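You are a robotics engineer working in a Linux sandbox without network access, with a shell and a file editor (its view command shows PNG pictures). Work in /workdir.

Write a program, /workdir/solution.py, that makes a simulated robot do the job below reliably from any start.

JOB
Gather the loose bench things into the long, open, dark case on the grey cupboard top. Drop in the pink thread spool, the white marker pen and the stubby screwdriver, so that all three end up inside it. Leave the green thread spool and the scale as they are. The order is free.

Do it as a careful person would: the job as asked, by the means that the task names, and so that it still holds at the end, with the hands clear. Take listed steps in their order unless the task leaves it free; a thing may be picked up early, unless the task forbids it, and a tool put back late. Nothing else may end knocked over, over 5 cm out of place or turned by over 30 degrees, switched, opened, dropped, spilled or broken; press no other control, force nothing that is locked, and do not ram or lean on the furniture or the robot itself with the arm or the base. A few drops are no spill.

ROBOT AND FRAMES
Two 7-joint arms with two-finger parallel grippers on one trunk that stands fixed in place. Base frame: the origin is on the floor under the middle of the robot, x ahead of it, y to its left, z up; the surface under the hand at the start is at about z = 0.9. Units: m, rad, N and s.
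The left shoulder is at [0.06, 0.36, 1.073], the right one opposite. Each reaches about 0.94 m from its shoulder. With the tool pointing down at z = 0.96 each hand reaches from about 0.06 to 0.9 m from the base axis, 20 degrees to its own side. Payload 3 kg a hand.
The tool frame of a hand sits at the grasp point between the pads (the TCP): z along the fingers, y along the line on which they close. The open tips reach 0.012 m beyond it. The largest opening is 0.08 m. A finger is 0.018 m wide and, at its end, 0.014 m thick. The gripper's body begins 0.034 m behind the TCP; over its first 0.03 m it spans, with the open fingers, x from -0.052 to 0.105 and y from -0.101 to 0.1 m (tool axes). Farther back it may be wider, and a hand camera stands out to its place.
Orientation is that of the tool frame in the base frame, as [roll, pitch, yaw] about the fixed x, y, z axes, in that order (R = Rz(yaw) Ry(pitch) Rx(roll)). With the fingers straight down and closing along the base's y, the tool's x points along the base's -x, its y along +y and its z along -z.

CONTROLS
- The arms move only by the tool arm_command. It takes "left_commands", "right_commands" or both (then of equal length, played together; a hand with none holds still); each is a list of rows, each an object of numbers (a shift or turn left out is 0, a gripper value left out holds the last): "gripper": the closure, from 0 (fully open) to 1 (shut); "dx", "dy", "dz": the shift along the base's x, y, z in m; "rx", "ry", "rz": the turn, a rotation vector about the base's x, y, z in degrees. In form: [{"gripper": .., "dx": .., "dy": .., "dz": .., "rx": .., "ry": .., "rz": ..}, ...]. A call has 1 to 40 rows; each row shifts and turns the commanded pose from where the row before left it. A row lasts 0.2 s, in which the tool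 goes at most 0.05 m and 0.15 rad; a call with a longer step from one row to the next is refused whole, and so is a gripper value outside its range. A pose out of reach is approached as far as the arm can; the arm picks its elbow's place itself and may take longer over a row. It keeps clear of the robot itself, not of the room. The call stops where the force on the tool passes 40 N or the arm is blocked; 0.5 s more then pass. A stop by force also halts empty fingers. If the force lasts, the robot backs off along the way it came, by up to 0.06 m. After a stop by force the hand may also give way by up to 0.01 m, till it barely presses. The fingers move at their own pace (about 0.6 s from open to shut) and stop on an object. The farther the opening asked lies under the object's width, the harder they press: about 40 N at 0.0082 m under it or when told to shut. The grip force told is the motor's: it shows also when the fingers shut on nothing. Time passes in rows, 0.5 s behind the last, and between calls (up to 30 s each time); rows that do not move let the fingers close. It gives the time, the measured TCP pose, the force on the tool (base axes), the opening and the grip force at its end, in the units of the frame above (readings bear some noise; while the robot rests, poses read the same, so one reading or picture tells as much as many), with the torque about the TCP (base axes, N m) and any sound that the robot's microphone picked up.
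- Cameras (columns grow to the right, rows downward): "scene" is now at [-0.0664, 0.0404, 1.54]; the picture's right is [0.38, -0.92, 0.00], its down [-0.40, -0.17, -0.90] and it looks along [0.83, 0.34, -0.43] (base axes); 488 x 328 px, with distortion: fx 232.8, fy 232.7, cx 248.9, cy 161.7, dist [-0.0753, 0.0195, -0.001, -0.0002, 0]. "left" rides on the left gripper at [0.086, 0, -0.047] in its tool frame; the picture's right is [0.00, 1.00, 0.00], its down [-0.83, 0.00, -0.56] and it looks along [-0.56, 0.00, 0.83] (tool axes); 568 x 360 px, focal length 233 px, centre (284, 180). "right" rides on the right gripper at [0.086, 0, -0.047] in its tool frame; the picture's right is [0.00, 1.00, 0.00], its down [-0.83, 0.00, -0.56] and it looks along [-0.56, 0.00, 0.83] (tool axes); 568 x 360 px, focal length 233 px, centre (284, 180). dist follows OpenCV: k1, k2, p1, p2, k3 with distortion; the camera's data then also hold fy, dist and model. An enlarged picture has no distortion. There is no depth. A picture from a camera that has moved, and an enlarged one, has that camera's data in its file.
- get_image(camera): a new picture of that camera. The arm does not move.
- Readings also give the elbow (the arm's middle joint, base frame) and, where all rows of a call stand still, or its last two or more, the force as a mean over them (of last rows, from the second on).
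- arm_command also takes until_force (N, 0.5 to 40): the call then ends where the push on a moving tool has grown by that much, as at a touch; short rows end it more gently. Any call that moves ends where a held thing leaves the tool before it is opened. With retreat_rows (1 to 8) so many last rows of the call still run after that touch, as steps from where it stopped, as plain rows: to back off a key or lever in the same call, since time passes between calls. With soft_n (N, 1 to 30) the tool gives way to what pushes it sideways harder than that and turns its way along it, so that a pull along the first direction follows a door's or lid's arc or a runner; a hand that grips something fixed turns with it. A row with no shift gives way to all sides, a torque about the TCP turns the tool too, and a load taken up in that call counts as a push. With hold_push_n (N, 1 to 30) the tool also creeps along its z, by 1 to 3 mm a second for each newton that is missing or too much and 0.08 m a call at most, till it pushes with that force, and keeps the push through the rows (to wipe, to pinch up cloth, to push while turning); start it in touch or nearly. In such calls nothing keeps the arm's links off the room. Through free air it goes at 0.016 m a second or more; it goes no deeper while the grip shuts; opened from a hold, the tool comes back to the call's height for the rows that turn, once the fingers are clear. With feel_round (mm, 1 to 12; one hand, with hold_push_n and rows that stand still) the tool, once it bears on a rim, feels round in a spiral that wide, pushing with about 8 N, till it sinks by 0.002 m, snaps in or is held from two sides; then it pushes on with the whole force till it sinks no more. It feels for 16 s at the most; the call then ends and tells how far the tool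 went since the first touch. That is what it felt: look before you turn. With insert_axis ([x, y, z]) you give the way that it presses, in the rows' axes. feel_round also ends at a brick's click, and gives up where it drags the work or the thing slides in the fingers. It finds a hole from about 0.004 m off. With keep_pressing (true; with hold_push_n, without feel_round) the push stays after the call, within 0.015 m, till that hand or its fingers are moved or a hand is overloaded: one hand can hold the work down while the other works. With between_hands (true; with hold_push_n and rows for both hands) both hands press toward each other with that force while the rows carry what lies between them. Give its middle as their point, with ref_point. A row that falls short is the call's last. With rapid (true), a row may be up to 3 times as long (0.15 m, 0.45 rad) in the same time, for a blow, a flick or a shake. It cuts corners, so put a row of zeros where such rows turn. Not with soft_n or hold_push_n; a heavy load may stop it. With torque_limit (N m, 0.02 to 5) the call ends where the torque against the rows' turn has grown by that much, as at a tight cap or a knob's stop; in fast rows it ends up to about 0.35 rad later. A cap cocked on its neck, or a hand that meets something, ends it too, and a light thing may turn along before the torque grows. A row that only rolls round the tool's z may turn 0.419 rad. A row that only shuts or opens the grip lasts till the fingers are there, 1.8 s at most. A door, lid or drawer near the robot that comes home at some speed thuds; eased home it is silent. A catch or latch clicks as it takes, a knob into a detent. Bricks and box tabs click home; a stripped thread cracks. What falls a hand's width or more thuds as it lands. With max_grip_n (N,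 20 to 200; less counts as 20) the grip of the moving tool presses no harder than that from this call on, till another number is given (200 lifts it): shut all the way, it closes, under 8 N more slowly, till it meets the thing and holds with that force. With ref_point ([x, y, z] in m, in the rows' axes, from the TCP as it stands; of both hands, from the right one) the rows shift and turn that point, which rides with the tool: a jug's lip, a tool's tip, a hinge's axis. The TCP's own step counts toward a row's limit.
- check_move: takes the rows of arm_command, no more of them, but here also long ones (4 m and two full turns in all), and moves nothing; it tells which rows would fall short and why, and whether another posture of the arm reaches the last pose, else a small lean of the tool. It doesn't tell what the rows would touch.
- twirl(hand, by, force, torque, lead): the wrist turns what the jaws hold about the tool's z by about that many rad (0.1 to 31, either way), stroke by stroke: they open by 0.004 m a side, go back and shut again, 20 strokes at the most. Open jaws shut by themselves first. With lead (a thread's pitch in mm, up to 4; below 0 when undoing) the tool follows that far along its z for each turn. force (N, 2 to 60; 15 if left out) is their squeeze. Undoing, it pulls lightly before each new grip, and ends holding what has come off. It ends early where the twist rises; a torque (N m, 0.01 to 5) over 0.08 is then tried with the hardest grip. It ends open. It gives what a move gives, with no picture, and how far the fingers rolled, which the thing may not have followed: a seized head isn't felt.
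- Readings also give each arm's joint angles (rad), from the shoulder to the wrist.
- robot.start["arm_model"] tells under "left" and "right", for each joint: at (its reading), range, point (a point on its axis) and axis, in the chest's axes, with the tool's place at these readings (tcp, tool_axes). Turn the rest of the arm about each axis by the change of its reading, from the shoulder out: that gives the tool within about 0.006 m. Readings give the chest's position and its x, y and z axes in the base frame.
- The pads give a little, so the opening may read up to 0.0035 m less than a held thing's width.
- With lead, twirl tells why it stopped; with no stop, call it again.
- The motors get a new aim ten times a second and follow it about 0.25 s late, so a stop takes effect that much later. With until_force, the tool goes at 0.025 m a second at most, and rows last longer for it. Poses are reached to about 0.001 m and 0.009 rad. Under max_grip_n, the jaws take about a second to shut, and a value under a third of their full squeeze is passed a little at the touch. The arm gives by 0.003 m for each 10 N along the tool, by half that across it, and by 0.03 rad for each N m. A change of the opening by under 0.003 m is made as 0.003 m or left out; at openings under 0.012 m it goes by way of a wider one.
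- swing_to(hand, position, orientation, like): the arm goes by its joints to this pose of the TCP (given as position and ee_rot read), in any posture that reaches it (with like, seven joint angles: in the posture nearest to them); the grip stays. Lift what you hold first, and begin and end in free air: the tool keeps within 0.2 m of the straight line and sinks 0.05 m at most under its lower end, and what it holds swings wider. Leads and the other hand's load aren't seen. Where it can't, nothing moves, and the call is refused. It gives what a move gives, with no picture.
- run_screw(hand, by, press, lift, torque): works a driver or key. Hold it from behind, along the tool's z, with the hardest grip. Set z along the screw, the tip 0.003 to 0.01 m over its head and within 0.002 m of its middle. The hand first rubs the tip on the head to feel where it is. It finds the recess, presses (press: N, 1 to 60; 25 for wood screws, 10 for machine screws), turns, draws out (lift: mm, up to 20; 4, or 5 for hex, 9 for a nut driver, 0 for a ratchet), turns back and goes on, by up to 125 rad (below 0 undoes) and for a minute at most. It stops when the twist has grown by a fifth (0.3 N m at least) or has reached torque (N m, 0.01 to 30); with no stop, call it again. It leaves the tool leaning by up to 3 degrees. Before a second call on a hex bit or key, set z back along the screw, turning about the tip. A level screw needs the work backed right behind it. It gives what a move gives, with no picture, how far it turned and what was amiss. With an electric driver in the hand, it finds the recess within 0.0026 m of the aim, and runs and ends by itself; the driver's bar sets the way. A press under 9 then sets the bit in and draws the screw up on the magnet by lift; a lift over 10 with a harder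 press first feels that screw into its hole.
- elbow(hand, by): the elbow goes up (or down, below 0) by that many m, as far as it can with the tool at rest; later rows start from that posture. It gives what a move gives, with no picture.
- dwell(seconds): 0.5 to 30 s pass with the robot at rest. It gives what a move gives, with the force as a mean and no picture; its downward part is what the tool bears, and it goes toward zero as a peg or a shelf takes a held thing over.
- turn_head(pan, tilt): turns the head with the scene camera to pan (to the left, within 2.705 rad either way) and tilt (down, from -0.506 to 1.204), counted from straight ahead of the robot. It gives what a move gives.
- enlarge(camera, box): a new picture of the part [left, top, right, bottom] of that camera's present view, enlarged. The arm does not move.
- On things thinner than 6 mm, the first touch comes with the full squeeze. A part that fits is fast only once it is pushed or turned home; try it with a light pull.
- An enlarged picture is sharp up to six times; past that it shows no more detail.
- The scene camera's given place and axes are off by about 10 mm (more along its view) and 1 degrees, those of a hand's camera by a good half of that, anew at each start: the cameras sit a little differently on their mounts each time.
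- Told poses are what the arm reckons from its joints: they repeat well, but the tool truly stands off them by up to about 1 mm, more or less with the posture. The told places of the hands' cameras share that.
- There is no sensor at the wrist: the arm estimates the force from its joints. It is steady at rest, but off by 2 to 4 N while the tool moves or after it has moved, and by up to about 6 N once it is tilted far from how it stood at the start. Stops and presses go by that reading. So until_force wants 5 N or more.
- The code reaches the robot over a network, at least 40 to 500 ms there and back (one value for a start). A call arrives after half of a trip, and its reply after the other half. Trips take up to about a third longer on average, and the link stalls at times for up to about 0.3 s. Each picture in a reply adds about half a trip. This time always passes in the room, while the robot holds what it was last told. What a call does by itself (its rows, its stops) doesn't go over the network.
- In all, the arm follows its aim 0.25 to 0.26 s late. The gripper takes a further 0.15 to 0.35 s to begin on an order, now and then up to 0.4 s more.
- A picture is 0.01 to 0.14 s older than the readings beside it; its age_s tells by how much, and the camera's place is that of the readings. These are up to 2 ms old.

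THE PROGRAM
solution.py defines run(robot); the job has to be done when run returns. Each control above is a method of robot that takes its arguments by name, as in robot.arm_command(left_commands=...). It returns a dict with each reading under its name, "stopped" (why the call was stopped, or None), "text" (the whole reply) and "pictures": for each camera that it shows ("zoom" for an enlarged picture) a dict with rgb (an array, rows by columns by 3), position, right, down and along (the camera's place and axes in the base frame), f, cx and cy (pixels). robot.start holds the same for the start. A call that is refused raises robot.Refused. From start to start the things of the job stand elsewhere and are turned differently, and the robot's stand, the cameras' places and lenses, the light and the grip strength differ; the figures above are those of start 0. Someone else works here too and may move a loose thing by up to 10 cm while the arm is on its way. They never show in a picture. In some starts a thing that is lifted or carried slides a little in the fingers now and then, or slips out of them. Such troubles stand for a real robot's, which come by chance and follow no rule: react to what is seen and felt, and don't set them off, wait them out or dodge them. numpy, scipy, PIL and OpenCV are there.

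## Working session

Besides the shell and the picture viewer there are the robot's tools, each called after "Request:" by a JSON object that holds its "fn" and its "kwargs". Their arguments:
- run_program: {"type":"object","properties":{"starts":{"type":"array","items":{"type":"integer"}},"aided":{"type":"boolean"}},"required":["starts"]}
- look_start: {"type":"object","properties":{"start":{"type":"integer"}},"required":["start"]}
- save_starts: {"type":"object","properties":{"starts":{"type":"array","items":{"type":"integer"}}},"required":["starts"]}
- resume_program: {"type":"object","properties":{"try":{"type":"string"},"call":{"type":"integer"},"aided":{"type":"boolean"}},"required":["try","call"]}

Start 0 reads:
time: 0.0
left_position: [0.57, 0.3795, 1.2483]
left_ee_rot: [3.142, 0.0, 3.142]
left_wrist_force: [0.0, 0.0, 0.0]
left_torque: [0.0, 0.0, 0.0]
left_width: 0.08
left_grasp_force: 0.0
left_joint angles: [-0.077, -0.152, 0.035, 1.785, 0.005, 1.506, -0.042]
left_elbow: [0.0939, 0.36, 1.398]
right_position: [0.5631, -0.1445, 1.212]
right_ee_rot: [3.141, 0.0, 3.142]
right_wrist_force: [0.0, 0.0, 0.0]
right_torque: [0.0, 0.0, 0.0]
right_width: 0.08
right_grasp_force: 0.1
right_joint angles: [0.316, -0.047, 0.087, 1.763, 0.005, 1.426, 0.401]
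right_elbow: [0.122, -0.3321, 1.3928]
chest position: [-0.0, -0.0, 1.0731]
chest axes: [[1.0, 0.0, 0.0], [0.0, 1.0, 0.0], [0.0, 0.0, 1.0]]
head pan, tilt: [0.393, 0.449]
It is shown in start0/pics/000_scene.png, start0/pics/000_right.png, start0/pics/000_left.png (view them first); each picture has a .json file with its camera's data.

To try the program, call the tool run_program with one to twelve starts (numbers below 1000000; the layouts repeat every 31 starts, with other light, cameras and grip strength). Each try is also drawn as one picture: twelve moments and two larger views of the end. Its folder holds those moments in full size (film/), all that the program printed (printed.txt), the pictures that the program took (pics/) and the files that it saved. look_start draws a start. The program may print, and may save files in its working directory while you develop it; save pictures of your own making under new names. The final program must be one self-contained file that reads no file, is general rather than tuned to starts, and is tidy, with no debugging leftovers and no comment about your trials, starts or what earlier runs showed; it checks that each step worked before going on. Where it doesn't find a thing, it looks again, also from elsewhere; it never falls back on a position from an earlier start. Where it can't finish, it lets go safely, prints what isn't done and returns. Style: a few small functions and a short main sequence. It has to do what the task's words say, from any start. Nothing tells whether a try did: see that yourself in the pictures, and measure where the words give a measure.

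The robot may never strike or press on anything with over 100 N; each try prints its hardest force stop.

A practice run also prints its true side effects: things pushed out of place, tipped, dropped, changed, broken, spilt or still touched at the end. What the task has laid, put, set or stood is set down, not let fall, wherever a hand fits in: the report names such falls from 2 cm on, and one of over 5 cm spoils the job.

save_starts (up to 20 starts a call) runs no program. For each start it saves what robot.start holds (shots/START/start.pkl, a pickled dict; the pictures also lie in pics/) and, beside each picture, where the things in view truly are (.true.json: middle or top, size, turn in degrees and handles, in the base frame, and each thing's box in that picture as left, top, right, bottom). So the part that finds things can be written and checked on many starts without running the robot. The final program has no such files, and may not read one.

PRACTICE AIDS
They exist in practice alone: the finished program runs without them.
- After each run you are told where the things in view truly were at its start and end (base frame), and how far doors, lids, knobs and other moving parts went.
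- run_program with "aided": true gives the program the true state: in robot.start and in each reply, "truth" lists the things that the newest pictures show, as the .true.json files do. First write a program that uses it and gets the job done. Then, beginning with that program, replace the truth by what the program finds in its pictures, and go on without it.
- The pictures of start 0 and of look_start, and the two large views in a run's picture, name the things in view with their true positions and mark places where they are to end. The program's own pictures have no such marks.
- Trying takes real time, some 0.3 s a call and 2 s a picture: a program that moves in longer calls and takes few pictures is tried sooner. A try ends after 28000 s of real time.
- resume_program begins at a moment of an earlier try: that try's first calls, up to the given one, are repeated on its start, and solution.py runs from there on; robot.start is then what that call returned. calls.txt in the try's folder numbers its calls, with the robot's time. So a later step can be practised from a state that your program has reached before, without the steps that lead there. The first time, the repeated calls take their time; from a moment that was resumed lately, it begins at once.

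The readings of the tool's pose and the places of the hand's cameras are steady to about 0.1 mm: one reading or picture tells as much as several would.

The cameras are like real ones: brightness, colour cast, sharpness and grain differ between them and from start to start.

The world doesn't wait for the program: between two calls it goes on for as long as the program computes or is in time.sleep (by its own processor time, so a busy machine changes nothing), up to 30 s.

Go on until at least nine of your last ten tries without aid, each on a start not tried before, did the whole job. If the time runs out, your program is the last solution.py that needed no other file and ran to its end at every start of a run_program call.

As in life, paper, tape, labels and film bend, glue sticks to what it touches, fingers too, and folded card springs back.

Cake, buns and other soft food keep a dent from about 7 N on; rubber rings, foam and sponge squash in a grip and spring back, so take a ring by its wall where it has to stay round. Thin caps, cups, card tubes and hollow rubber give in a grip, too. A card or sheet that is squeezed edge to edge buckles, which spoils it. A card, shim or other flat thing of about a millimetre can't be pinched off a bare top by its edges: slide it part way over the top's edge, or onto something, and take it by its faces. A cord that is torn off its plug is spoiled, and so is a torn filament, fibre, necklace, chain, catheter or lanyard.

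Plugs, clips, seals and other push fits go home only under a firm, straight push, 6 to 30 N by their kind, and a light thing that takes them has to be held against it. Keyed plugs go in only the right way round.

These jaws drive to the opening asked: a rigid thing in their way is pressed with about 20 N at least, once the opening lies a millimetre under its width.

```bash
cd /workdir; ls -laR . | head -50; cat start0/pics/*.json; nproc; python3 -V; pip list 2>/dev/null
```

```text
.:
total 16
drwxr-xr-x  4 agent agent 4096 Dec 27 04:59 .
drwxr-xr-x 22 root  root  4096 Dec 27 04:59 ..
drwxr-xr-x  2 agent agent 4096 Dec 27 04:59 pics
drwxr-xr-x  3 agent agent 4096 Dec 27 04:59 start0

./pics:
total 8
drwxr-xr-x 2 agent agent 4096 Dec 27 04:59 .
drwxr-xr-x 4 agent agent 4096 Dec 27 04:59 ..

./start0:
total 12
drwxr-xr-x 3 agent agent 4096 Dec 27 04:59 .
drwxr-xr-x 4 agent agent 4096 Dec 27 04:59 ..
drwxr-xr-x 2 agent agent 4096 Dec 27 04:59 pics

./start0/pics:
total 728
drwxr-xr-x 2 agent agent   4096 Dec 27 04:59 .
drwxr-xr-x 3 agent agent   4096 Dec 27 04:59 ..
-rw-r--r-- 1 agent agent    196 Jan  1  1970 000_left.json
-rw-r--r-- 1 agent agent 264726 Jan  1  1970 000_left.png
-rw-r--r-- 1 agent agent    197 Jan  1  1970 000_right.json
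-rw-r--r-- 1 agent agent 235749 Jan  1  1970 000_right.png
-rw-r--r-- 1 agent agent    276 Jan  1  1970 000_scene.json
-rw-r--r-- 1 agent agent 220193 Jan  1  1970 000_scene.png
{"position": [0.4846, 0.3792, 1.2958], "right": [0.0007, 1.0, -0.0016], "down": [0.8284, 0.0004, 0.5602], "along": [0.5602, -0.0017, -0.8284], "f": 232.6, "cx": 284.0, "cy": 180.0, "age_s": 0.039}{"position": [0.4773, -0.1443, 1.259], "right": [0.0006, 1.0, -0.0004], "down": [0.8282, -0.0002, 0.5604], "along": [0.5604, -0.0007, -0.8282], "f": 232.6, "cx": 284.0, "cy": 180.0, "age_s": 0.049}{"position": [-0.0664, 0.0404, 1.54], "right": [0.3825, -0.9239, 0.0], "down": [-0.4004, -0.1658, -0.9012], "along": [0.8327, 0.3447, -0.4334], "f": 232.8, "cx": 248.9, "cy": 161.7, "fy": 232.7, "dist": [-0.0753, 0.0195, -0.001, -0.0002, 0], "model": "radial", "age_s": 0.026}2
Python 3.13.15
```

View /workdir/start0/pics/000_scene.png

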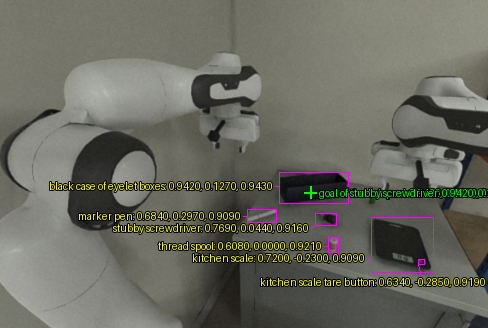

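View /workdir/start0/pics/000_right.png

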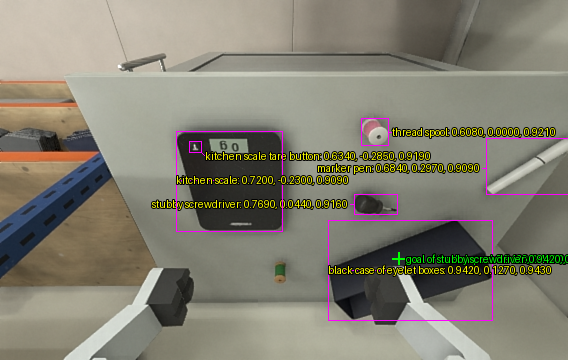

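View /workdir/start0/pics/000_left.png

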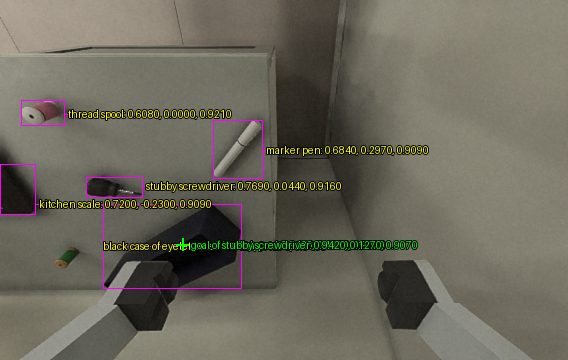

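Request:
{"fn": "save_starts", "kwargs": {"starts": [0,1,2,3,4,5,6,7,8,9,10,11,12,13,14,15,16,17,18,19]}}

```text
shots/0: start.pkl, pics/000_scene.true.json, pics/000_right.true.json, pics/000_left.true.json
shots/1: start.pkl, pics/000_scene.true.json, pics/000_right.true.json, pics/000_left.true.json
shots/2: start.pkl, pics/000_scene.true.json, pics/000_right.true.json, pics/000_left.true.json
shots/3: start.pkl, pics/000_scene.true.json, pics/000_right.true.json, pics/000_left.true.json
shots/4: start.pkl, pics/000_scene.true.json, pics/000_right.true.json, pics/000_left.true.json
shots/5: start.pkl, pics/000_scene.true.json, pics/000_right.true.json, pics/000_left.true.json
shots/6: start.pkl, pics/000_scene.true.json, pics/000_right.true.json, pics/000_left.true.json
shots/7: start.pkl, pics/000_scene.true.json, pics/000_right.true.json, pics/000_left.true.json
shots/8: start.pkl, pics/000_scene.true.json, pics/000_right.true.json, pics/000_left.true.json
shots/9: start.pkl, pics/000_scene.true.json, pics/000_right.true.json, pics/000_left.true.json
shots/10: start.pkl, pics/000_scene.true.json, pics/000_right.true.json, pics/000_left.true.json
shots/11: start.pkl, pics/000_scene.true.json, pics/000_right.true.json, pics/000_left.true.json
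shots/12: start.pkl, pics/000_scene.true.json, pics/000_right.true.json, pics/000_left.true.json
shots/13: start.pkl, pics/000_scene.true.json, pics/000_right.true.json, pics/000_left.true.json
shots/14: start.pkl, pics/000_scene.true.json, pics/000_right.true.json, pics/000_left.true.json
shots/15: start.pkl, pics/000_scene.true.json, pics/000_right.true.json, pics/000_left.true.json
shots/16: start.pkl, pics/000_scene.true.json, pics/000_right.true.json, pics/000_left.true.json
shots/17: start.pkl, pics/000_scene.true.json, pics/000_right.true.json, pics/000_left.true.json
shots/18: start.pkl, pics/000_scene.true.json, pics/000_right.true.json, pics/000_left.true.json
shots/19: start.pkl, pics/000_scene.true.json, pics/000_right.true.json, pics/000_left.true.json
```

```bash
cd /workdir; ls -R shots/0; cat shots/0/pics/000_right.true.json; echo; python3 -c "
import pickle
d=pickle.load(open('shots/0/start.pkl','rb'))
for k,v in d.items():
    if k=='pictures':
        for c,p in v.items(): print(c,{a:(b.shape if a=='rgb' else b) for a,b in p.items()})
    else: print(k,repr(v))
"; python3 -c "import cv2,scipy,numpy,PIL;print(cv2.__version__,scipy.__version__,numpy.__version__,PIL.__version__)"; python3 -c "import matplotlib"; python3 -c "import sklearn"; python3 -c "import torch"; free -g
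```

```text
shots/0:
pics
start.pkl

shots/0/pics:
000_left.json
000_left.png
000_left.true.json
000_right.json
000_right.png
000_right.true.json
000_scene.json
000_scene.png
000_scene.true.json
{"time_s": 0.0, "things": [{"name": "thread spool", "centre": [0.608, 0.0, 0.921], "size": [0.028, 0.028, 0.043], "yaw": -39.0, "tilt": 0, "foot_top_z": [0.9, 0.943], "box": [361, 118, 388, 145]}, {"name": "black case of eyelet boxes", "centre": [0.942, 0.127, 0.943], "size": [0.31, 0.105, 0.086], "yaw": 123.0, "tilt": 0, "foot_top_z": [0.9, 0.986], "box": [328, 220, 492, 320]}, {"name": "marker pen", "centre": [0.684, 0.297, 0.909], "size": [0.135, 0.02, 0.018], "yaw": 140.0, "tilt": 0, "foot_top_z": [0.9, 0.918], "box": [486, 138, 568, 194]}, {"name": "stubby screwdriver", "centre": [0.769, 0.044, 0.916], "size": [0.095, 0.036, 0.033], "yaw": 72.0, "tilt": 0, "foot_top_z": [0.9, 0.933], "handles": [[0.761, 0.019, 0.916]], "box": [354, 194, 397, 214]}, {"name": "kitchen scale tare button", "centre": [0.634, -0.285, 0.919], "handles": [[0.634, -0.285, 0.921]], "moves": "slides", "axis": [0.0, 0.0, -1.0], "now": -0.0, "shut_open": [0.0, 0.002], "box": [189, 141, 201, 152]}, {"name": "kitchen scale", "centre": [0.72, -0.23, 0.909], "size": [0.17, 0.22, 0.018], "yaw": -90.0, "tilt": 0, "foot_top_z": [0.9, 0.918], "box": [176, 131, 282, 231]}]}
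stopped None
text 'time: 0.0\nleft_position: [0.57, 0.3795, 1.2483]\nleft_ee_rot: [3.142, 0.0, 3.142]\nleft_wrist_force: [0.0, 0.0, 0.0]\nleft_torque: [0.0, 0.0, 0.0]\nleft_width: 0.08\nleft_grasp_force: 0.0\nleft_joint angles: [-0.077, -0.152, 0.035, 1.785, 0.005, 1.506, -0.042]\nleft_elbow: [0.0939, 0.36, 1.398]\nright_position: [0.5631, -0.1445, 1.212]\nright_ee_rot: [3.141, 0.0, 3.142]\nright_wrist_force: [0.0, 0.0, 0.0]\nright_torque: [0.0, 0.0, 0.0]\nright_width: 0.08\nright_grasp_force: 0.1\nright_joint angles: [0.316, -0.047, 0.087, 1.763, 0.005, 1.426, 0.401]\nright_elbow: [0.122, -0.3321, 1.3928]\nchest position: [-0.0, -0.0, 1.0731]\nchest axes: [[1.0, 0.0, 0.0], [0.0, 1.0, 0.0], [0.0, 0.0, 1.0]]\nhead pan, tilt: [0.393, 0.449]'
time 0.0
left_position [0.57, 0.3795, 1.2483]
left_ee_rot [3.142, 0.0, 3.142]
left_wrist_force [0.0, 0.0, 0.0]
left_torque [0.0, 0.0, 0.0]
left_width 0.08
left_grasp_force 0.0
left_joint angles [-0.077, -0.152, 0.035, 1.785, 0.005, 1.506, -0.042]
left_elbow [0.0939, 0.36, 1.398]
right_position [0.5631, -0.1445, 1.212]
right_ee_rot [3.141, 0.0, 3.142]
right_wrist_force [0.0, 0.0, 0.0]
right_torque [0.0, 0.0, 0.0]
right_width 0.08
right_grasp_force 0.1
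right_joint angles [0.316, -0.047, 0.087, 1.763, 0.005, 1.426, 0.401]
right_elbow [0.122, -0.3321, 1.3928]
chest position [-0.0, -0.0, 1.0731]
chest axes [[1.0, 0.0, 0.0], [0.0, 1.0, 0.0], [0.0, 0.0, 1.0]]
head pan, tilt [0.393, 0.449]
scene {'position': array([-0.0664,  0.0404,  1.54  ]), 'right': array([ 0.3825, -0.9239,  0.    ]), 'down': array([-0.4004, -0.1658, -0.9012]), 'along': array([ 0.8327,  0.3447, -0.4334]), 'f': 232.8, 'cx': 248.9, 'cy': 161.7, 'fy': 232.7, 'dist': array([-0.0753,  0.0195, -0.001 , -0.0002,  0.    ]), 'model': 'radial', 'age_s': 0.026, 'rgb': (328, 488, 3)}
right {'position': array([ 0.4773, -0.1443,  1.259 ]), 'right': array([ 6.e-04,  1.e+00, -4.e-04]), 'down': array([ 8.282e-01, -2.000e-04,  5.604e-01]), 'along': array([ 5.604e-01, -7.000e-04, -8.282e-01]), 'f': 232.6, 'cx': 284.0, 'cy': 180.0, 'age_s': 0.049, 'rgb': (360, 568, 3)}
left {'position': array([0.4846, 0.3792, 1.2958]), 'right': array([ 7.0e-04,  1.0e+00, -1.6e-03]), 'down': array([8.284e-01, 4.000e-04, 5.602e-01]), 'along': array([ 0.5602, -0.0017, -0.8284]), 'f': 232.6, 'cx': 284.0, 'cy': 180.0, 'age_s': 0.039, 'rgb': (360, 568, 3)}
arm_model {'left': {'at': [-0.07749, -0.15097, 0.0356, 1.78582, 0.00541, 1.50692, -0.04241], 'range': [[-2.86234, 2.86234], [-1.72788, 1.72788], [-2.86234, 2.86234], [0.10472, 3.03687], [-2.86234, 2.86234], [-0.57596, 3.12414], [-3.64774, 2.07694]], 'point': [[0.06, 0.36, 0.0], [0.06, 0.36, 0.0], [0.0126, 0.3563, 0.3124], [0.0941, 0.3597, 0.3248], [0.4822, 0.3758, 0.3825], [0.4822, 0.3758, 0.3825], [0.5701, 0.3796, 0.2755]], 'axis': [[0.0, 0.0, -1.0], [-0.0774, 0.997, 0.0], [0.15, 0.0116, -0.9886], [-0.0423, 0.9991, 0.0053], [-0.997, -0.0425, 0.0641], [-0.0426, 0.9991, -0.0001], [0.0003, 0.0001, 1.0]], 'slides': [False, False, False, False, False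, False, False], 'tcp': [0.5701, 0.3796, 0.1755], 'tool_axes': [[-1.0, -0.0001, 0.0003], [-0.0001, 1.0, -0.0001], [-0.0003, -0.0001, -1.0]]}, 'right': {'at': [0.31538, -0.04712, 0.08692, 1.76191, 0.00489, 1.42628, 0.40108], 'range': [[-2.86234, 2.86234], [-1.72788, 1.72788], [-2.86234, 2.86234], [0.10472, 3.03687], [-2.86234, 2.86234], [-0.57596, 3.12414], [-3.64774, 2.07694]], 'point': [[0.06, -0.36, 0.0], [0.06, -0.36, 0.0], [0.0459, -0.3646, 0.3157], [0.1217, -0.3323, 0.3195], [0.4823, -0.1789, 0.3459], [0.4823, -0.1789, 0.3459], [0.5633, -0.1444, 0.2389]], 'axis': [[0.0, 0.0, 1.0], [-0.3101, 0.9507, 0.0], [-0.0447, -0.0146, 0.9989], [-0.3914, 0.9202, -0.0041], [0.9109, 0.3868, -0.1438], [-0.3907, 0.9205, 0.0008], [-0.0002, 0.0008, -1.0]], 'slides': [False, False, False, False, False, False, False], 'tcp': [0.5632, -0.1443, 0.1389], 'tool_axes': [[-1.0, -0.0003, 0.0002], [-0.0003, 1.0, 0.0008], [-0.0002, 0.0008, -1.0]]}}
4.12.0 1.16.1 2.3.5 12.3.0
               total        used        free      shared  buff/cache   available
Mem:               3           0           3           0           0           3
Swap:              0           0           0Traceback (most recent call last):
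  File "<string>", line 1, in <module>
    import matplotlib
ModuleNotFoundError: No module named 'matplotlib'
Traceback (most recent call last):
  File "<string>", line 1, in <module>
    import sklearn
ModuleNotFoundError: No module named 'sklearn'
Traceback (most recent call last):
  File "<string>", line 1, in <module>
    import torch
ModuleNotFoundError: No module named 'torch'
```

Request:
{"fn": "save_starts", "kwargs": {"starts": [20,21,22,23,24,25,26,27,28,29,30]}}

```text
shots/20: start.pkl, pics/000_scene.true.json, pics/000_right.true.json, pics/000_left.true.json
shots/21: start.pkl, pics/000_scene.true.json, pics/000_right.true.json, pics/000_left.true.json
shots/22: start.pkl, pics/000_scene.true.json, pics/000_right.true.json, pics/000_left.true.json
shots/23: start.pkl, pics/000_scene.true.json, pics/000_right.true.json, pics/000_left.true.json
shots/24: start.pkl, pics/000_scene.true.json, pics/000_right.true.json, pics/000_left.true.json
shots/25: start.pkl, pics/000_scene.true.json, pics/000_right.true.json, pics/000_left.true.json
shots/26: start.pkl, pics/000_scene.true.json, pics/000_right.true.json, pics/000_left.true.json
shots/27: start.pkl, pics/000_scene.true.json, pics/000_right.true.json, pics/000_left.true.json
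shots/28: start.pkl, pics/000_scene.true.json, pics/000_right.true.json, pics/000_left.true.json
shots/29: start.pkl, pics/000_scene.true.json, pics/000_right.true.json, pics/000_left.true.json
shots/30: start.pkl, pics/000_scene.true.json, pics/000_right.true.json, pics/000_left.true.json
```

```bash
cd /workdir; mkdir -p dev; cat > dev/sheet.py <<'E'
import sys,pickle,cv2,numpy as np
out=sys.argv[1]; S=[int(a) for a in sys.argv[2:]]
rows=[]
for s in S:
    d=pickle.load(open(f'shots/{s}/start.pkl','rb'))
    r=[]
    for c in ['scene','right','left']:
        im=d['pictures'][c]['rgb'][:,:,::-1].copy()
        im=cv2.resize(im,(int(im.shape[1]*360/im.shape[0]),360))
        cv2.putText(im,f'{s} {c}',(5,20),0,0.6,(0,255,255),2)
        r.append(im)
    r=np.hstack(r); rows.append(r)
W=max(r.shape[1] for r in rows)
cv2.imwrite(out,np.vstack([np.pad(r,((0,0),(0,W-r.shape[1]),(0,0))) for r in rows]))
E
python3 dev/sheet.py dev/a.png 1 2 3 4; python3 dev/sheet.py dev/b.png 5 6 7 8
python3 - <<'E'
import json,pickle,glob
for s in range(31):
    try: d=pickle.load(open(f'shots/{s}/start.pkl','rb'))
    except: continue
    T={}
    for c in ['scene','right','left']:
        for t in json.load(open(f'shots/{s}/pics/000_{c}.true.json'))['things']:
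            T[t['name']]=t
    print(s,d['left_position'],d['right_position'],d['head pan, tilt'],d['chest position'])
    for n,t in sorted(T.items()):
        if 'size' in t: print('    ',n,t['centre'],t['size'],t['yaw'],t['tilt'],t['foot_top_z'])
E
```

```text
0 [0.57, 0.3795, 1.2483] [0.5631, -0.1445, 1.212] [0.393, 0.449] [-0.0, -0.0, 1.0731]
     black case of eyelet boxes [0.942, 0.127, 0.943] [0.31, 0.105, 0.086] 123.0 0 [0.9, 0.986]
     kitchen scale [0.72, -0.23, 0.909] [0.17, 0.22, 0.018] -90.0 0 [0.9, 0.918]
     marker pen [0.684, 0.297, 0.909] [0.135, 0.02, 0.018] 140.0 0 [0.9, 0.918]
     stubby screwdriver [0.769, 0.044, 0.916] [0.095, 0.036, 0.033] 72.0 0 [0.9, 0.933]
     thread spool [0.608, 0.0, 0.921] [0.028, 0.028, 0.043] -39.0 0 [0.9, 0.943]
1 [0.4271, 0.3356, 1.1986] [0.4784, -0.0805, 1.2486] [0.29, 0.731] [-0.0001, -0.0, 1.073]
     black case of eyelet boxes [0.965, 0.132, 0.943] [0.31, 0.105, 0.086] 79.0 0 [0.9, 0.986]
     kitchen scale [0.67, -0.23, 0.909] [0.17, 0.22, 0.018] -90.0 0 [0.9, 0.918]
     marker pen [0.544, 0.25, 0.909] [0.135, 0.02, 0.018] -171.0 0 [0.9, 0.918]
     stubby screwdriver [0.772, 0.209, 0.916] [0.095, 0.036, 0.033] -73.0 0 [0.9, 0.933]
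     thread spool [0.696, 0.02, 0.921] [0.028, 0.028, 0.043] -121.0 0 [0.9, 0.943]
2 [0.5061, 0.2601, 1.2829] [0.4884, -0.1823, 1.2906] [-0.131, 0.689] [-0.0, 0.0, 1.073]
     black case of eyelet boxes [0.915, 0.119, 0.943] [0.31, 0.105, 0.086] 127.0 0 [0.9, 0.986]
     marker pen [0.697, 0.073, 0.909] [0.135, 0.02, 0.018] -154.0 0 [0.9, 0.918]
     stubby screwdriver [0.656, 0.197, 0.916] [0.095, 0.036, 0.033] 92.0 0 [0.9, 0.933]
     thread spool [0.584, -0.175, 0.921] [0.028, 0.028, 0.043] -13.0 0 [0.9, 0.943]
3 [0.4232, 0.3889, 1.2402] [0.4845, -0.0209, 1.303] [0.021, 0.749] [0.0, -0.0, 1.0731]
     black case of eyelet boxes [0.848, 0.19, 0.943] [0.31, 0.105, 0.086] 87.0 0 [0.9, 0.986]
     marker pen [0.663, 0.172, 0.909] [0.135, 0.02, 0.018] -163.0 0 [0.9, 0.918]
     stubby screwdriver [0.535, 0.307, 0.916] [0.095, 0.036, 0.033] 157.0 0 [0.9, 0.933]
     thread spool [0.518, 0.194, 0.921] [0.028, 0.028, 0.043] -158.0 0 [0.9, 0.943]
4 [0.4861, 0.1853, 1.2072] [0.5016, -0.1679, 1.2689] [-0.012, 0.682] [-0.0001, 0.0002, 1.0732]
     black case of eyelet boxes [0.98, 0.165, 0.943] [0.31, 0.105, 0.086] -163.0 0 [0.9, 0.986]
     kitchen scale [0.72, -0.33, 0.909] [0.17, 0.22, 0.018] -90.0 0 [0.9, 0.918]
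     marker pen [0.634, 0.127, 0.909] [0.135, 0.02, 0.018] -126.0 0 [0.9, 0.918]
     stubby screwdriver [0.716, -0.067, 0.916] [0.095, 0.036, 0.033] -162.0 0 [0.9, 0.933]
     thread spool [0.867, -0.214, 0.921] [0.028, 0.028, 0.043] -58.0 0 [0.9, 0.943]
5 [0.6433, 0.252, 1.2571] [0.4986, -0.1937, 1.2612] [0.115, 0.518] [0.0, -0.0, 1.0731]
     black case of eyelet boxes [0.832, 0.113, 0.943] [0.31, 0.105, 0.086] -93.0 0 [0.9, 0.986]
     kitchen scale [0.67, -0.28, 0.909] [0.17, 0.22, 0.018] -90.0 0 [0.9, 0.918]
     marker pen [0.643, -0.078, 0.909] [0.135, 0.02, 0.018] 92.0 0 [0.9, 0.918]
     stubby screwdriver [0.563, 0.182, 0.916] [0.095, 0.036, 0.033] 129.0 0 [0.9, 0.933]
     thread spool [0.557, -0.021, 0.921] [0.028, 0.028, 0.043] -143.0 0 [0.9, 0.943]
6 [0.4488, 0.4068, 1.2916] [0.6332, -0.0869, 1.2139] [0.185, 0.482] [-0.0001, -0.0002, 1.0728]
     black case of eyelet boxes [0.868, 0.124, 0.943] [0.31, 0.105, 0.086] -135.0 0 [0.9, 0.986]
     kitchen scale [0.67, -0.23, 0.909] [0.17, 0.22, 0.018] -90.0 0 [0.9, 0.918]
     marker pen [0.65, 0.142, 0.909] [0.135, 0.02, 0.018] -63.0 0 [0.9, 0.918]
     stubby screwdriver [0.668, 0.32, 0.916] [0.095, 0.036, 0.033] -110.0 0 [0.9, 0.933]
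     thread spool [0.86, -0.057, 0.921] [0.028, 0.028, 0.043] 0.0 0 [0.9, 0.943]
7 [0.576, 0.2188, 1.2692] [0.6071, -0.2338, 1.2386] [-0.119, 0.562] [-0.0, -0.0, 1.0731]
     black case of eyelet boxes [0.893, -0.095, 0.943] [0.31, 0.105, 0.086] 175.0 0 [0.9, 0.986]
     kitchen scale [0.67, -0.28, 0.909] [0.17, 0.22, 0.018] -90.0 0 [0.9, 0.918]
     marker pen [0.595, -0.045, 0.909] [0.135, 0.02, 0.018] -84.0 0 [0.9, 0.918]
     stubby screwdriver [0.712, 0.251, 0.916] [0.095, 0.036, 0.033] 50.0 0 [0.9, 0.933]
     thread spool [0.907, -0.193, 0.921] [0.028, 0.028, 0.043] 90.0 0 [0.9, 0.943]
8 [0.5804, 0.3336, 1.2238] [0.6123, -0.1556, 1.273] [-0.031, 0.492] [0.0002, -0.0001, 1.0728]
     black case of eyelet boxes [0.85, -0.124, 0.943] [0.31, 0.105, 0.086] 178.0 0 [0.9, 0.986]
     kitchen scale [0.67, -0.28, 0.909] [0.17, 0.22, 0.018] -90.0 0 [0.9, 0.918]
     marker pen [0.708, 0.127, 0.909] [0.135, 0.02, 0.018] -82.0 0 [0.9, 0.918]
     stubby screwdriver [0.766, 0.27, 0.916] [0.095, 0.036, 0.033] -72.0 0 [0.9, 0.933]
     thread spool [0.86, -0.241, 0.921] [0.028, 0.028, 0.043] 0.0 0 [0.9, 0.943]
9 [0.4805, 0.245, 1.2781] [0.6108, -0.2157, 1.2532] [-0.173, 0.546] [0.0, 0.0001, 1.073]
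     black case of eyelet boxes [0.825, 0.158, 0.943] [0.31, 0.105, 0.086] 75.0 0 [0.9, 0.986]
     kitchen scale [0.72, -0.28, 0.909] [0.17, 0.22, 0.018] -90.0 0 [0.9, 0.918]
     marker pen [0.644, 0.042, 0.909] [0.135, 0.02, 0.018] 10.0 0 [0.9, 0.918]
     stubby screwdriver [0.633, 0.211, 0.916] [0.095, 0.036, 0.033] 83.0 0 [0.9, 0.933]
     thread spool [0.859, -0.2, 0.921] [0.028, 0.028, 0.043] 0.0 0 [0.9, 0.943]
10 [0.565, 0.2891, 1.2039] [0.5995, -0.2093, 1.2136] [-0.15, 0.71] [0.0001, -0.0001, 1.073]
     black case of eyelet boxes [0.943, 0.047, 0.943] [0.31, 0.105, 0.086] -93.0 0 [0.9, 0.986]
     kitchen scale [0.67, -0.28, 0.909] [0.17, 0.22, 0.018] -90.0 0 [0.9, 0.918]
     marker pen [0.567, -0.029, 0.909] [0.135, 0.02, 0.018] -163.0 0 [0.9, 0.918]
     stubby screwdriver [0.698, -0.103, 0.916] [0.095, 0.036, 0.033] -25.0 0 [0.9, 0.933]
     thread spool [0.86, -0.229, 0.921] [0.028, 0.028, 0.043] 0.0 0 [0.9, 0.943]
11 [0.4977, 0.1823, 1.2029] [0.6149, -0.2594, 1.3006] [0.173, 0.567] [-0.0001, -0.0001, 1.0732]
     black case of eyelet boxes [0.921, 0.113, 0.943] [0.31, 0.105, 0.086] -125.0 0 [0.9, 0.986]
     kitchen scale [0.67, -0.28, 0.909] [0.17, 0.22, 0.018] -90.0 0 [0.9, 0.918]
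     marker pen [0.642, 0.251, 0.909] [0.135, 0.02, 0.018] -39.0 0 [0.9, 0.918]
     stubby screwdriver [0.609, -0.079, 0.916] [0.095, 0.036, 0.033] 112.0 0 [0.9, 0.933]
     thread spool [0.834, -0.194, 0.921] [0.028, 0.028, 0.043] 92.0 0 [0.9, 0.943]
12 [0.5705, 0.3031, 1.2926] [0.4702, -0.1202, 1.2863] [0.093, 0.59] [0.0001, -0.0, 1.0729]
     black case of eyelet boxes [0.891, 0.177, 0.943] [0.31, 0.105, 0.086] 131.0 0 [0.9, 0.986]
     marker pen [0.559, 0.06, 0.909] [0.135, 0.02, 0.018] 34.0 0 [0.9, 0.918]
     stubby screwdriver [0.631, 0.218, 0.916] [0.095, 0.036, 0.033] 15.0 0 [0.9, 0.933]
     thread spool [0.669, -0.047, 0.921] [0.028, 0.028, 0.043] -5.0 0 [0.9, 0.943]
13 [0.4963, 0.2104, 1.2412] [0.5621, -0.2391, 1.2534] [0.002, 0.489] [0.0002, 0.0002, 1.0729]
     black case of eyelet boxes [0.958, 0.113, 0.943] [0.31, 0.105, 0.086] -59.0 0 [0.9, 0.986]
     kitchen scale [0.67, -0.28, 0.909] [0.17, 0.22, 0.018] -90.0 0 [0.9, 0.918]
     marker pen [0.528, -0.096, 0.909] [0.135, 0.02, 0.018] 163.0 0 [0.9, 0.918]
     stubby screwdriver [0.635, 0.126, 0.916] [0.095, 0.036, 0.033] -90.0 0 [0.9, 0.933]
     thread spool [0.741, -0.089, 0.921] [0.028, 0.028, 0.043] 48.0 0 [0.9, 0.943]
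14 [0.5041, 0.2086, 1.2942] [0.5112, -0.1891, 1.2712] [-0.246, 0.628] [0.0, 0.0, 1.0729]
     black case of eyelet boxes [0.9, 0.059, 0.943] [0.31, 0.105, 0.086] 85.0 0 [0.9, 0.986]
     kitchen scale [0.67, -0.28, 0.909] [0.17, 0.22, 0.018] -90.0 0 [0.9, 0.918]
     marker pen [0.536, -0.094, 0.909] [0.135, 0.02, 0.018] -128.0 0 [0.9, 0.918]
     stubby screwdriver [0.717, 0.2, 0.916] [0.095, 0.036, 0.033] 93.0 0 [0.9, 0.933]
     thread spool [0.878, -0.195, 0.921] [0.028, 0.028, 0.043] 120.0 0 [0.9, 0.943]
15 [0.4704, 0.2477, 1.2791] [0.5071, -0.1276, 1.2907] [0.044, 0.567] [-0.0002, 0.0, 1.073]
     black case of eyelet boxes [0.924, 0.189, 0.943] [0.31, 0.105, 0.086] 29.0 0 [0.9, 0.986]
     kitchen scale [0.67, -0.28, 0.909] [0.17, 0.22, 0.018] -90.0 0 [0.9, 0.918]
     marker pen [0.65, -0.078, 0.909] [0.135, 0.02, 0.018] 59.0 0 [0.9, 0.918]
     stubby screwdriver [0.537, 0.074, 0.916] [0.095, 0.036, 0.033] 99.0 0 [0.9, 0.933]
     thread spool [0.527, 0.19, 0.921] [0.028, 0.028, 0.043] -44.0 0 [0.9, 0.943]
16 [0.4492, 0.2508, 1.2424] [0.4906, -0.2242, 1.2017] [-0.209, 0.473] [-0.0001, -0.0001, 1.073]
     black case of eyelet boxes [0.923, 0.125, 0.943] [0.31, 0.105, 0.086] 0.0 0 [0.9, 0.986]
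     kitchen scale [0.67, -0.23, 0.909] [0.17, 0.22, 0.018] -90.0 0 [0.9, 0.918]
     marker pen [0.871, -0.119, 0.909] [0.135, 0.02, 0.018] 179.0 0 [0.9, 0.918]
     stubby screwdriver [0.626, 0.164, 0.916] [0.095, 0.036, 0.033] 58.0 0 [0.9, 0.933]
     thread spool [0.658, 0.0, 0.921] [0.028, 0.028, 0.043] -38.0 0 [0.9, 0.943]
17 [0.6132, 0.1804, 1.2469] [0.5226, -0.2092, 1.2253] [-0.208, 0.473] [-0.0, 0.0, 1.0731]
     black case of eyelet boxes [0.935, 0.13, 0.943] [0.31, 0.105, 0.086] 24.0 0 [0.9, 0.986]
     kitchen scale [0.67, -0.28, 0.909] [0.17, 0.22, 0.018] -90.0 0 [0.9, 0.918]
     marker pen [0.663, -0.161, 0.909] [0.135, 0.02, 0.018] 7.0 0 [0.9, 0.918]
     stubby screwdriver [0.577, -0.077, 0.916] [0.095, 0.036, 0.033] 99.0 0 [0.9, 0.933]
     thread spool [0.737, -0.04, 0.921] [0.028, 0.028, 0.043] 92.0 0 [0.9, 0.943]
18 [0.5323, 0.2752, 1.2748] [0.62, -0.1382, 1.2023] [0.112, 0.538] [0.0, 0.0, 1.073]
     black case of eyelet boxes [0.957, 0.093, 0.943] [0.31, 0.105, 0.086] 104.0 0 [0.9, 0.986]
     kitchen scale [0.67, -0.23, 0.909] [0.17, 0.22, 0.018] -90.0 0 [0.9, 0.918]
     marker pen [0.608, 0.062, 0.909] [0.135, 0.02, 0.018] -119.0 0 [0.9, 0.918]
     stubby screwdriver [0.777, 0.147, 0.916] [0.095, 0.036, 0.033] -28.0 0 [0.9, 0.933]
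     thread spool [0.789, -0.008, 0.921] [0.028, 0.028, 0.043] 93.0 0 [0.9, 0.943]
19 [0.4865, 0.2545, 1.2304] [0.4972, -0.1963, 1.2429] [0.342, 0.682] [-0.0001, -0.0, 1.073]
     black case of eyelet boxes [0.919, 0.089, 0.943] [0.31, 0.105, 0.086] 90.0 0 [0.9, 0.986]
     kitchen scale [0.67, -0.28, 0.909] [0.17, 0.22, 0.018] -90.0 0 [0.9, 0.918]
     marker pen [0.784, 0.046, 0.909] [0.135, 0.02, 0.018] 85.0 0 [0.9, 0.918]
     stubby screwdriver [0.641, 0.059, 0.916] [0.095, 0.036, 0.033] 22.0 0 [0.9, 0.933]
     thread spool [0.556, -0.01, 0.921] [0.028, 0.028, 0.043] -19.0 0 [0.9, 0.943]
20 [0.5595, 0.3729, 1.2901] [0.6353, -0.1615, 1.2102] [0.106, 0.649] [0.0, 0.0001, 1.073]
     black case of eyelet boxes [0.938, 0.19, 0.943] [0.31, 0.105, 0.086] 97.0 0 [0.9, 0.986]
     kitchen scale [0.72, -0.23, 0.909] [0.17, 0.22, 0.018] -90.0 0 [0.9, 0.918]
     marker pen [0.695, 0.226, 0.909] [0.135, 0.02, 0.018] 3.0 0 [0.9, 0.918]
     stubby screwdriver [0.597, 0.333, 0.916] [0.095, 0.036, 0.033] -163.0 0 [0.9, 0.933]
     thread spool [0.91, -0.003, 0.921] [0.028, 0.028, 0.043] 0.0 0 [0.9, 0.943]
21 [0.5661, 0.2017, 1.3012] [0.5803, -0.2704, 1.235] [0.234, 0.489] [-0.0, 0.0001, 1.073]
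     black case of eyelet boxes [0.891, 0.056, 0.943] [0.31, 0.105, 0.086] -168.0 0 [0.9, 0.986]
     kitchen scale [0.67, -0.28, 0.909] [0.17, 0.22, 0.018] -90.0 0 [0.9, 0.918]
     marker pen [0.798, 0.225, 0.909] [0.135, 0.02, 0.018] 12.0 0 [0.9, 0.918]
     stubby screwdriver [0.636, -0.026, 0.916] [0.095, 0.036, 0.033] -123.0 0 [0.9, 0.933]
     thread spool [0.834, -0.165, 0.921] [0.028, 0.028, 0.043] 160.0 0 [0.9, 0.943]
22 [0.4921, 0.3099, 1.2632] [0.5068, -0.1489, 1.2255] [-0.166, 0.532] [0.0001, -0.0, 1.0729]
     black case of eyelet boxes [0.942, 0.086, 0.943] [0.31, 0.105, 0.086] 90.0 0 [0.9, 0.986]
     kitchen scale [0.67, -0.28, 0.909] [0.17, 0.22, 0.018] -90.0 0 [0.9, 0.918]
     marker pen [0.613, 0.052, 0.909] [0.135, 0.02, 0.018] 104.0 0 [0.9, 0.918]
     stubby screwdriver [0.663, 0.222, 0.916] [0.095, 0.036, 0.033] -121.0 0 [0.9, 0.933]
     thread spool [0.569, 0.175, 0.921] [0.028, 0.028, 0.043] -118.0 0 [0.9, 0.943]
23 [0.599, 0.2967, 1.2878] [0.523, -0.182, 1.2609] [0.218, 0.728] [0.0, -0.0, 1.0729]
     black case of eyelet boxes [0.901, 0.136, 0.943] [0.31, 0.105, 0.086] 170.0 0 [0.9, 0.986]
     kitchen scale [0.67, -0.28, 0.909] [0.17, 0.22, 0.018] -90.0 0 [0.9, 0.918]
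     marker pen [0.616, -0.123, 0.909] [0.135, 0.02, 0.018] 173.0 0 [0.9, 0.918]
     stubby screwdriver [0.667, 0.22, 0.916] [0.095, 0.036, 0.033] -97.0 0 [0.9, 0.933]
     thread spool [0.812, -0.059, 0.921] [0.028, 0.028, 0.043] -160.0 0 [0.9, 0.943]
24 [0.5674, 0.3517, 1.304] [0.5404, -0.0839, 1.307] [0.508, 0.719] [-0.0, 0.0001, 1.0731]
     black case of eyelet boxes [0.928, 0.159, 0.943] [0.31, 0.105, 0.086] 79.0 0 [0.9, 0.986]
     marker pen [0.67, 0.189, 0.909] [0.135, 0.02, 0.018] -30.0 0 [0.9, 0.918]
     stubby screwdriver [0.534, 0.197, 0.916] [0.095, 0.036, 0.033] 98.0 0 [0.9, 0.933]
     thread spool [0.736, 0.036, 0.921] [0.028, 0.028, 0.043] 74.0 0 [0.9, 0.943]
25 [0.484, 0.2212, 1.278] [0.5275, -0.2957, 1.2429] [0.19, 0.785] [0.0001, -0.0001, 1.073]
     black case of eyelet boxes [0.877, -0.043, 0.943] [0.31, 0.105, 0.086] -147.0 0 [0.9, 0.986]
     kitchen scale [0.67, -0.28, 0.909] [0.17, 0.22, 0.018] -90.0 0 [0.9, 0.918]
     marker pen [0.619, -0.074, 0.909] [0.135, 0.02, 0.018] 69.0 0 [0.9, 0.918]
     stubby screwdriver [0.598, 0.155, 0.916] [0.095, 0.036, 0.033] -44.0 0 [0.9, 0.933]
     thread spool [0.554, -0.128, 0.921] [0.028, 0.028, 0.043] -148.0 0 [0.9, 0.943]
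26 [0.4836, 0.2863, 1.1987] [0.5586, -0.1489, 1.2235] [0.508, 0.733] [-0.0001, -0.0002, 1.0729]
     black case of eyelet boxes [0.903, 0.151, 0.943] [0.31, 0.105, 0.086] 156.0 0 [0.9, 0.986]
     kitchen scale [0.67, -0.28, 0.909] [0.17, 0.22, 0.018] -90.0 0 [0.9, 0.918]
     marker pen [0.562, 0.017, 0.909] [0.135, 0.02, 0.018] -45.0 0 [0.9, 0.918]
     stubby screwdriver [0.653, 0.239, 0.916] [0.095, 0.036, 0.033] -134.0 0 [0.9, 0.933]
     thread spool [0.86, -0.251, 0.921] [0.028, 0.028, 0.043] 0.0 0 [0.9, 0.943]
27 [0.5968, 0.309, 1.307] [0.5769, -0.1454, 1.1974] [0.117, 0.567] [0.0001, 0.0001, 1.073]
     black case of eyelet boxes [0.818, 0.185, 0.943] [0.31, 0.105, 0.086] 72.0 0 [0.9, 0.986]
     kitchen scale [0.67, -0.28, 0.909] [0.17, 0.22, 0.018] -90.0 0 [0.9, 0.918]
     marker pen [0.67, 0.09, 0.909] [0.135, 0.02, 0.018] 99.0 0 [0.9, 0.918]
     stubby screwdriver [0.547, -0.061, 0.916] [0.095, 0.036, 0.033] -65.0 0 [0.9, 0.933]
     thread spool [0.81, -0.2, 0.921] [0.028, 0.028, 0.043] 0.0 0 [0.9, 0.943]
28 [0.5112, 0.2541, 1.2358] [0.606, -0.2453, 1.2164] [-0.171, 0.527] [0.0, 0.0, 1.0729]
     black case of eyelet boxes [0.803, 0.095, 0.943] [0.31, 0.105, 0.086] 170.0 0 [0.9, 0.986]
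     kitchen scale [0.67, -0.23, 0.909] [0.17, 0.22, 0.018] -90.0 0 [0.9, 0.918]
     marker pen [0.625, -0.046, 0.909] [0.135, 0.02, 0.018] 158.0 0 [0.9, 0.918]
     stubby screwdriver [0.623, 0.254, 0.916] [0.095, 0.036, 0.033] 158.0 0 [0.9, 0.933]
     thread spool [0.865, -0.218, 0.921] [0.028, 0.028, 0.043] -98.0 0 [0.9, 0.943]
29 [0.3996, 0.3258, 1.227] [0.5243, -0.0587, 1.2226] [0.302, 0.773] [0.0001, 0.0, 1.0731]
     black case of eyelet boxes [0.812, 0.172, 0.943] [0.31, 0.105, 0.086] 74.0 0 [0.9, 0.986]
     kitchen scale [0.67, -0.28, 0.909] [0.17, 0.22, 0.018] -90.0 0 [0.9, 0.918]
     marker pen [0.673, 0.198, 0.909] [0.135, 0.02, 0.018] 96.0 0 [0.9, 0.918]
     stubby screwdriver [0.531, 0.258, 0.916] [0.095, 0.036, 0.033] -154.0 0 [0.9, 0.933]
     thread spool [0.779, -0.054, 0.921] [0.028, 0.028, 0.043] -171.0 0 [0.9, 0.943]
30 [0.4969, 0.3166, 1.2772] [0.5929, -0.1128, 1.2366] [-0.045, 0.702] [-0.0, 0.0, 1.073]
     black case of eyelet boxes [0.924, 0.208, 0.943] [0.31, 0.105, 0.086] 57.0 0 [0.9, 0.986]
     kitchen scale [0.67, -0.23, 0.909] [0.17, 0.22, 0.018] -90.0 0 [0.9, 0.918]
     marker pen [0.683, 0.08, 0.909] [0.135, 0.02, 0.018] 75.0 0 [0.9, 0.918]
     stubby screwdriver [0.592, 0.319, 0.916] [0.095, 0.036, 0.033] -134.0 0 [0.9, 0.933]
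     thread spool [0.86, -0.021, 0.921] [0.028, 0.028, 0.043] 0.0 0 [0.9, 0.943]
```

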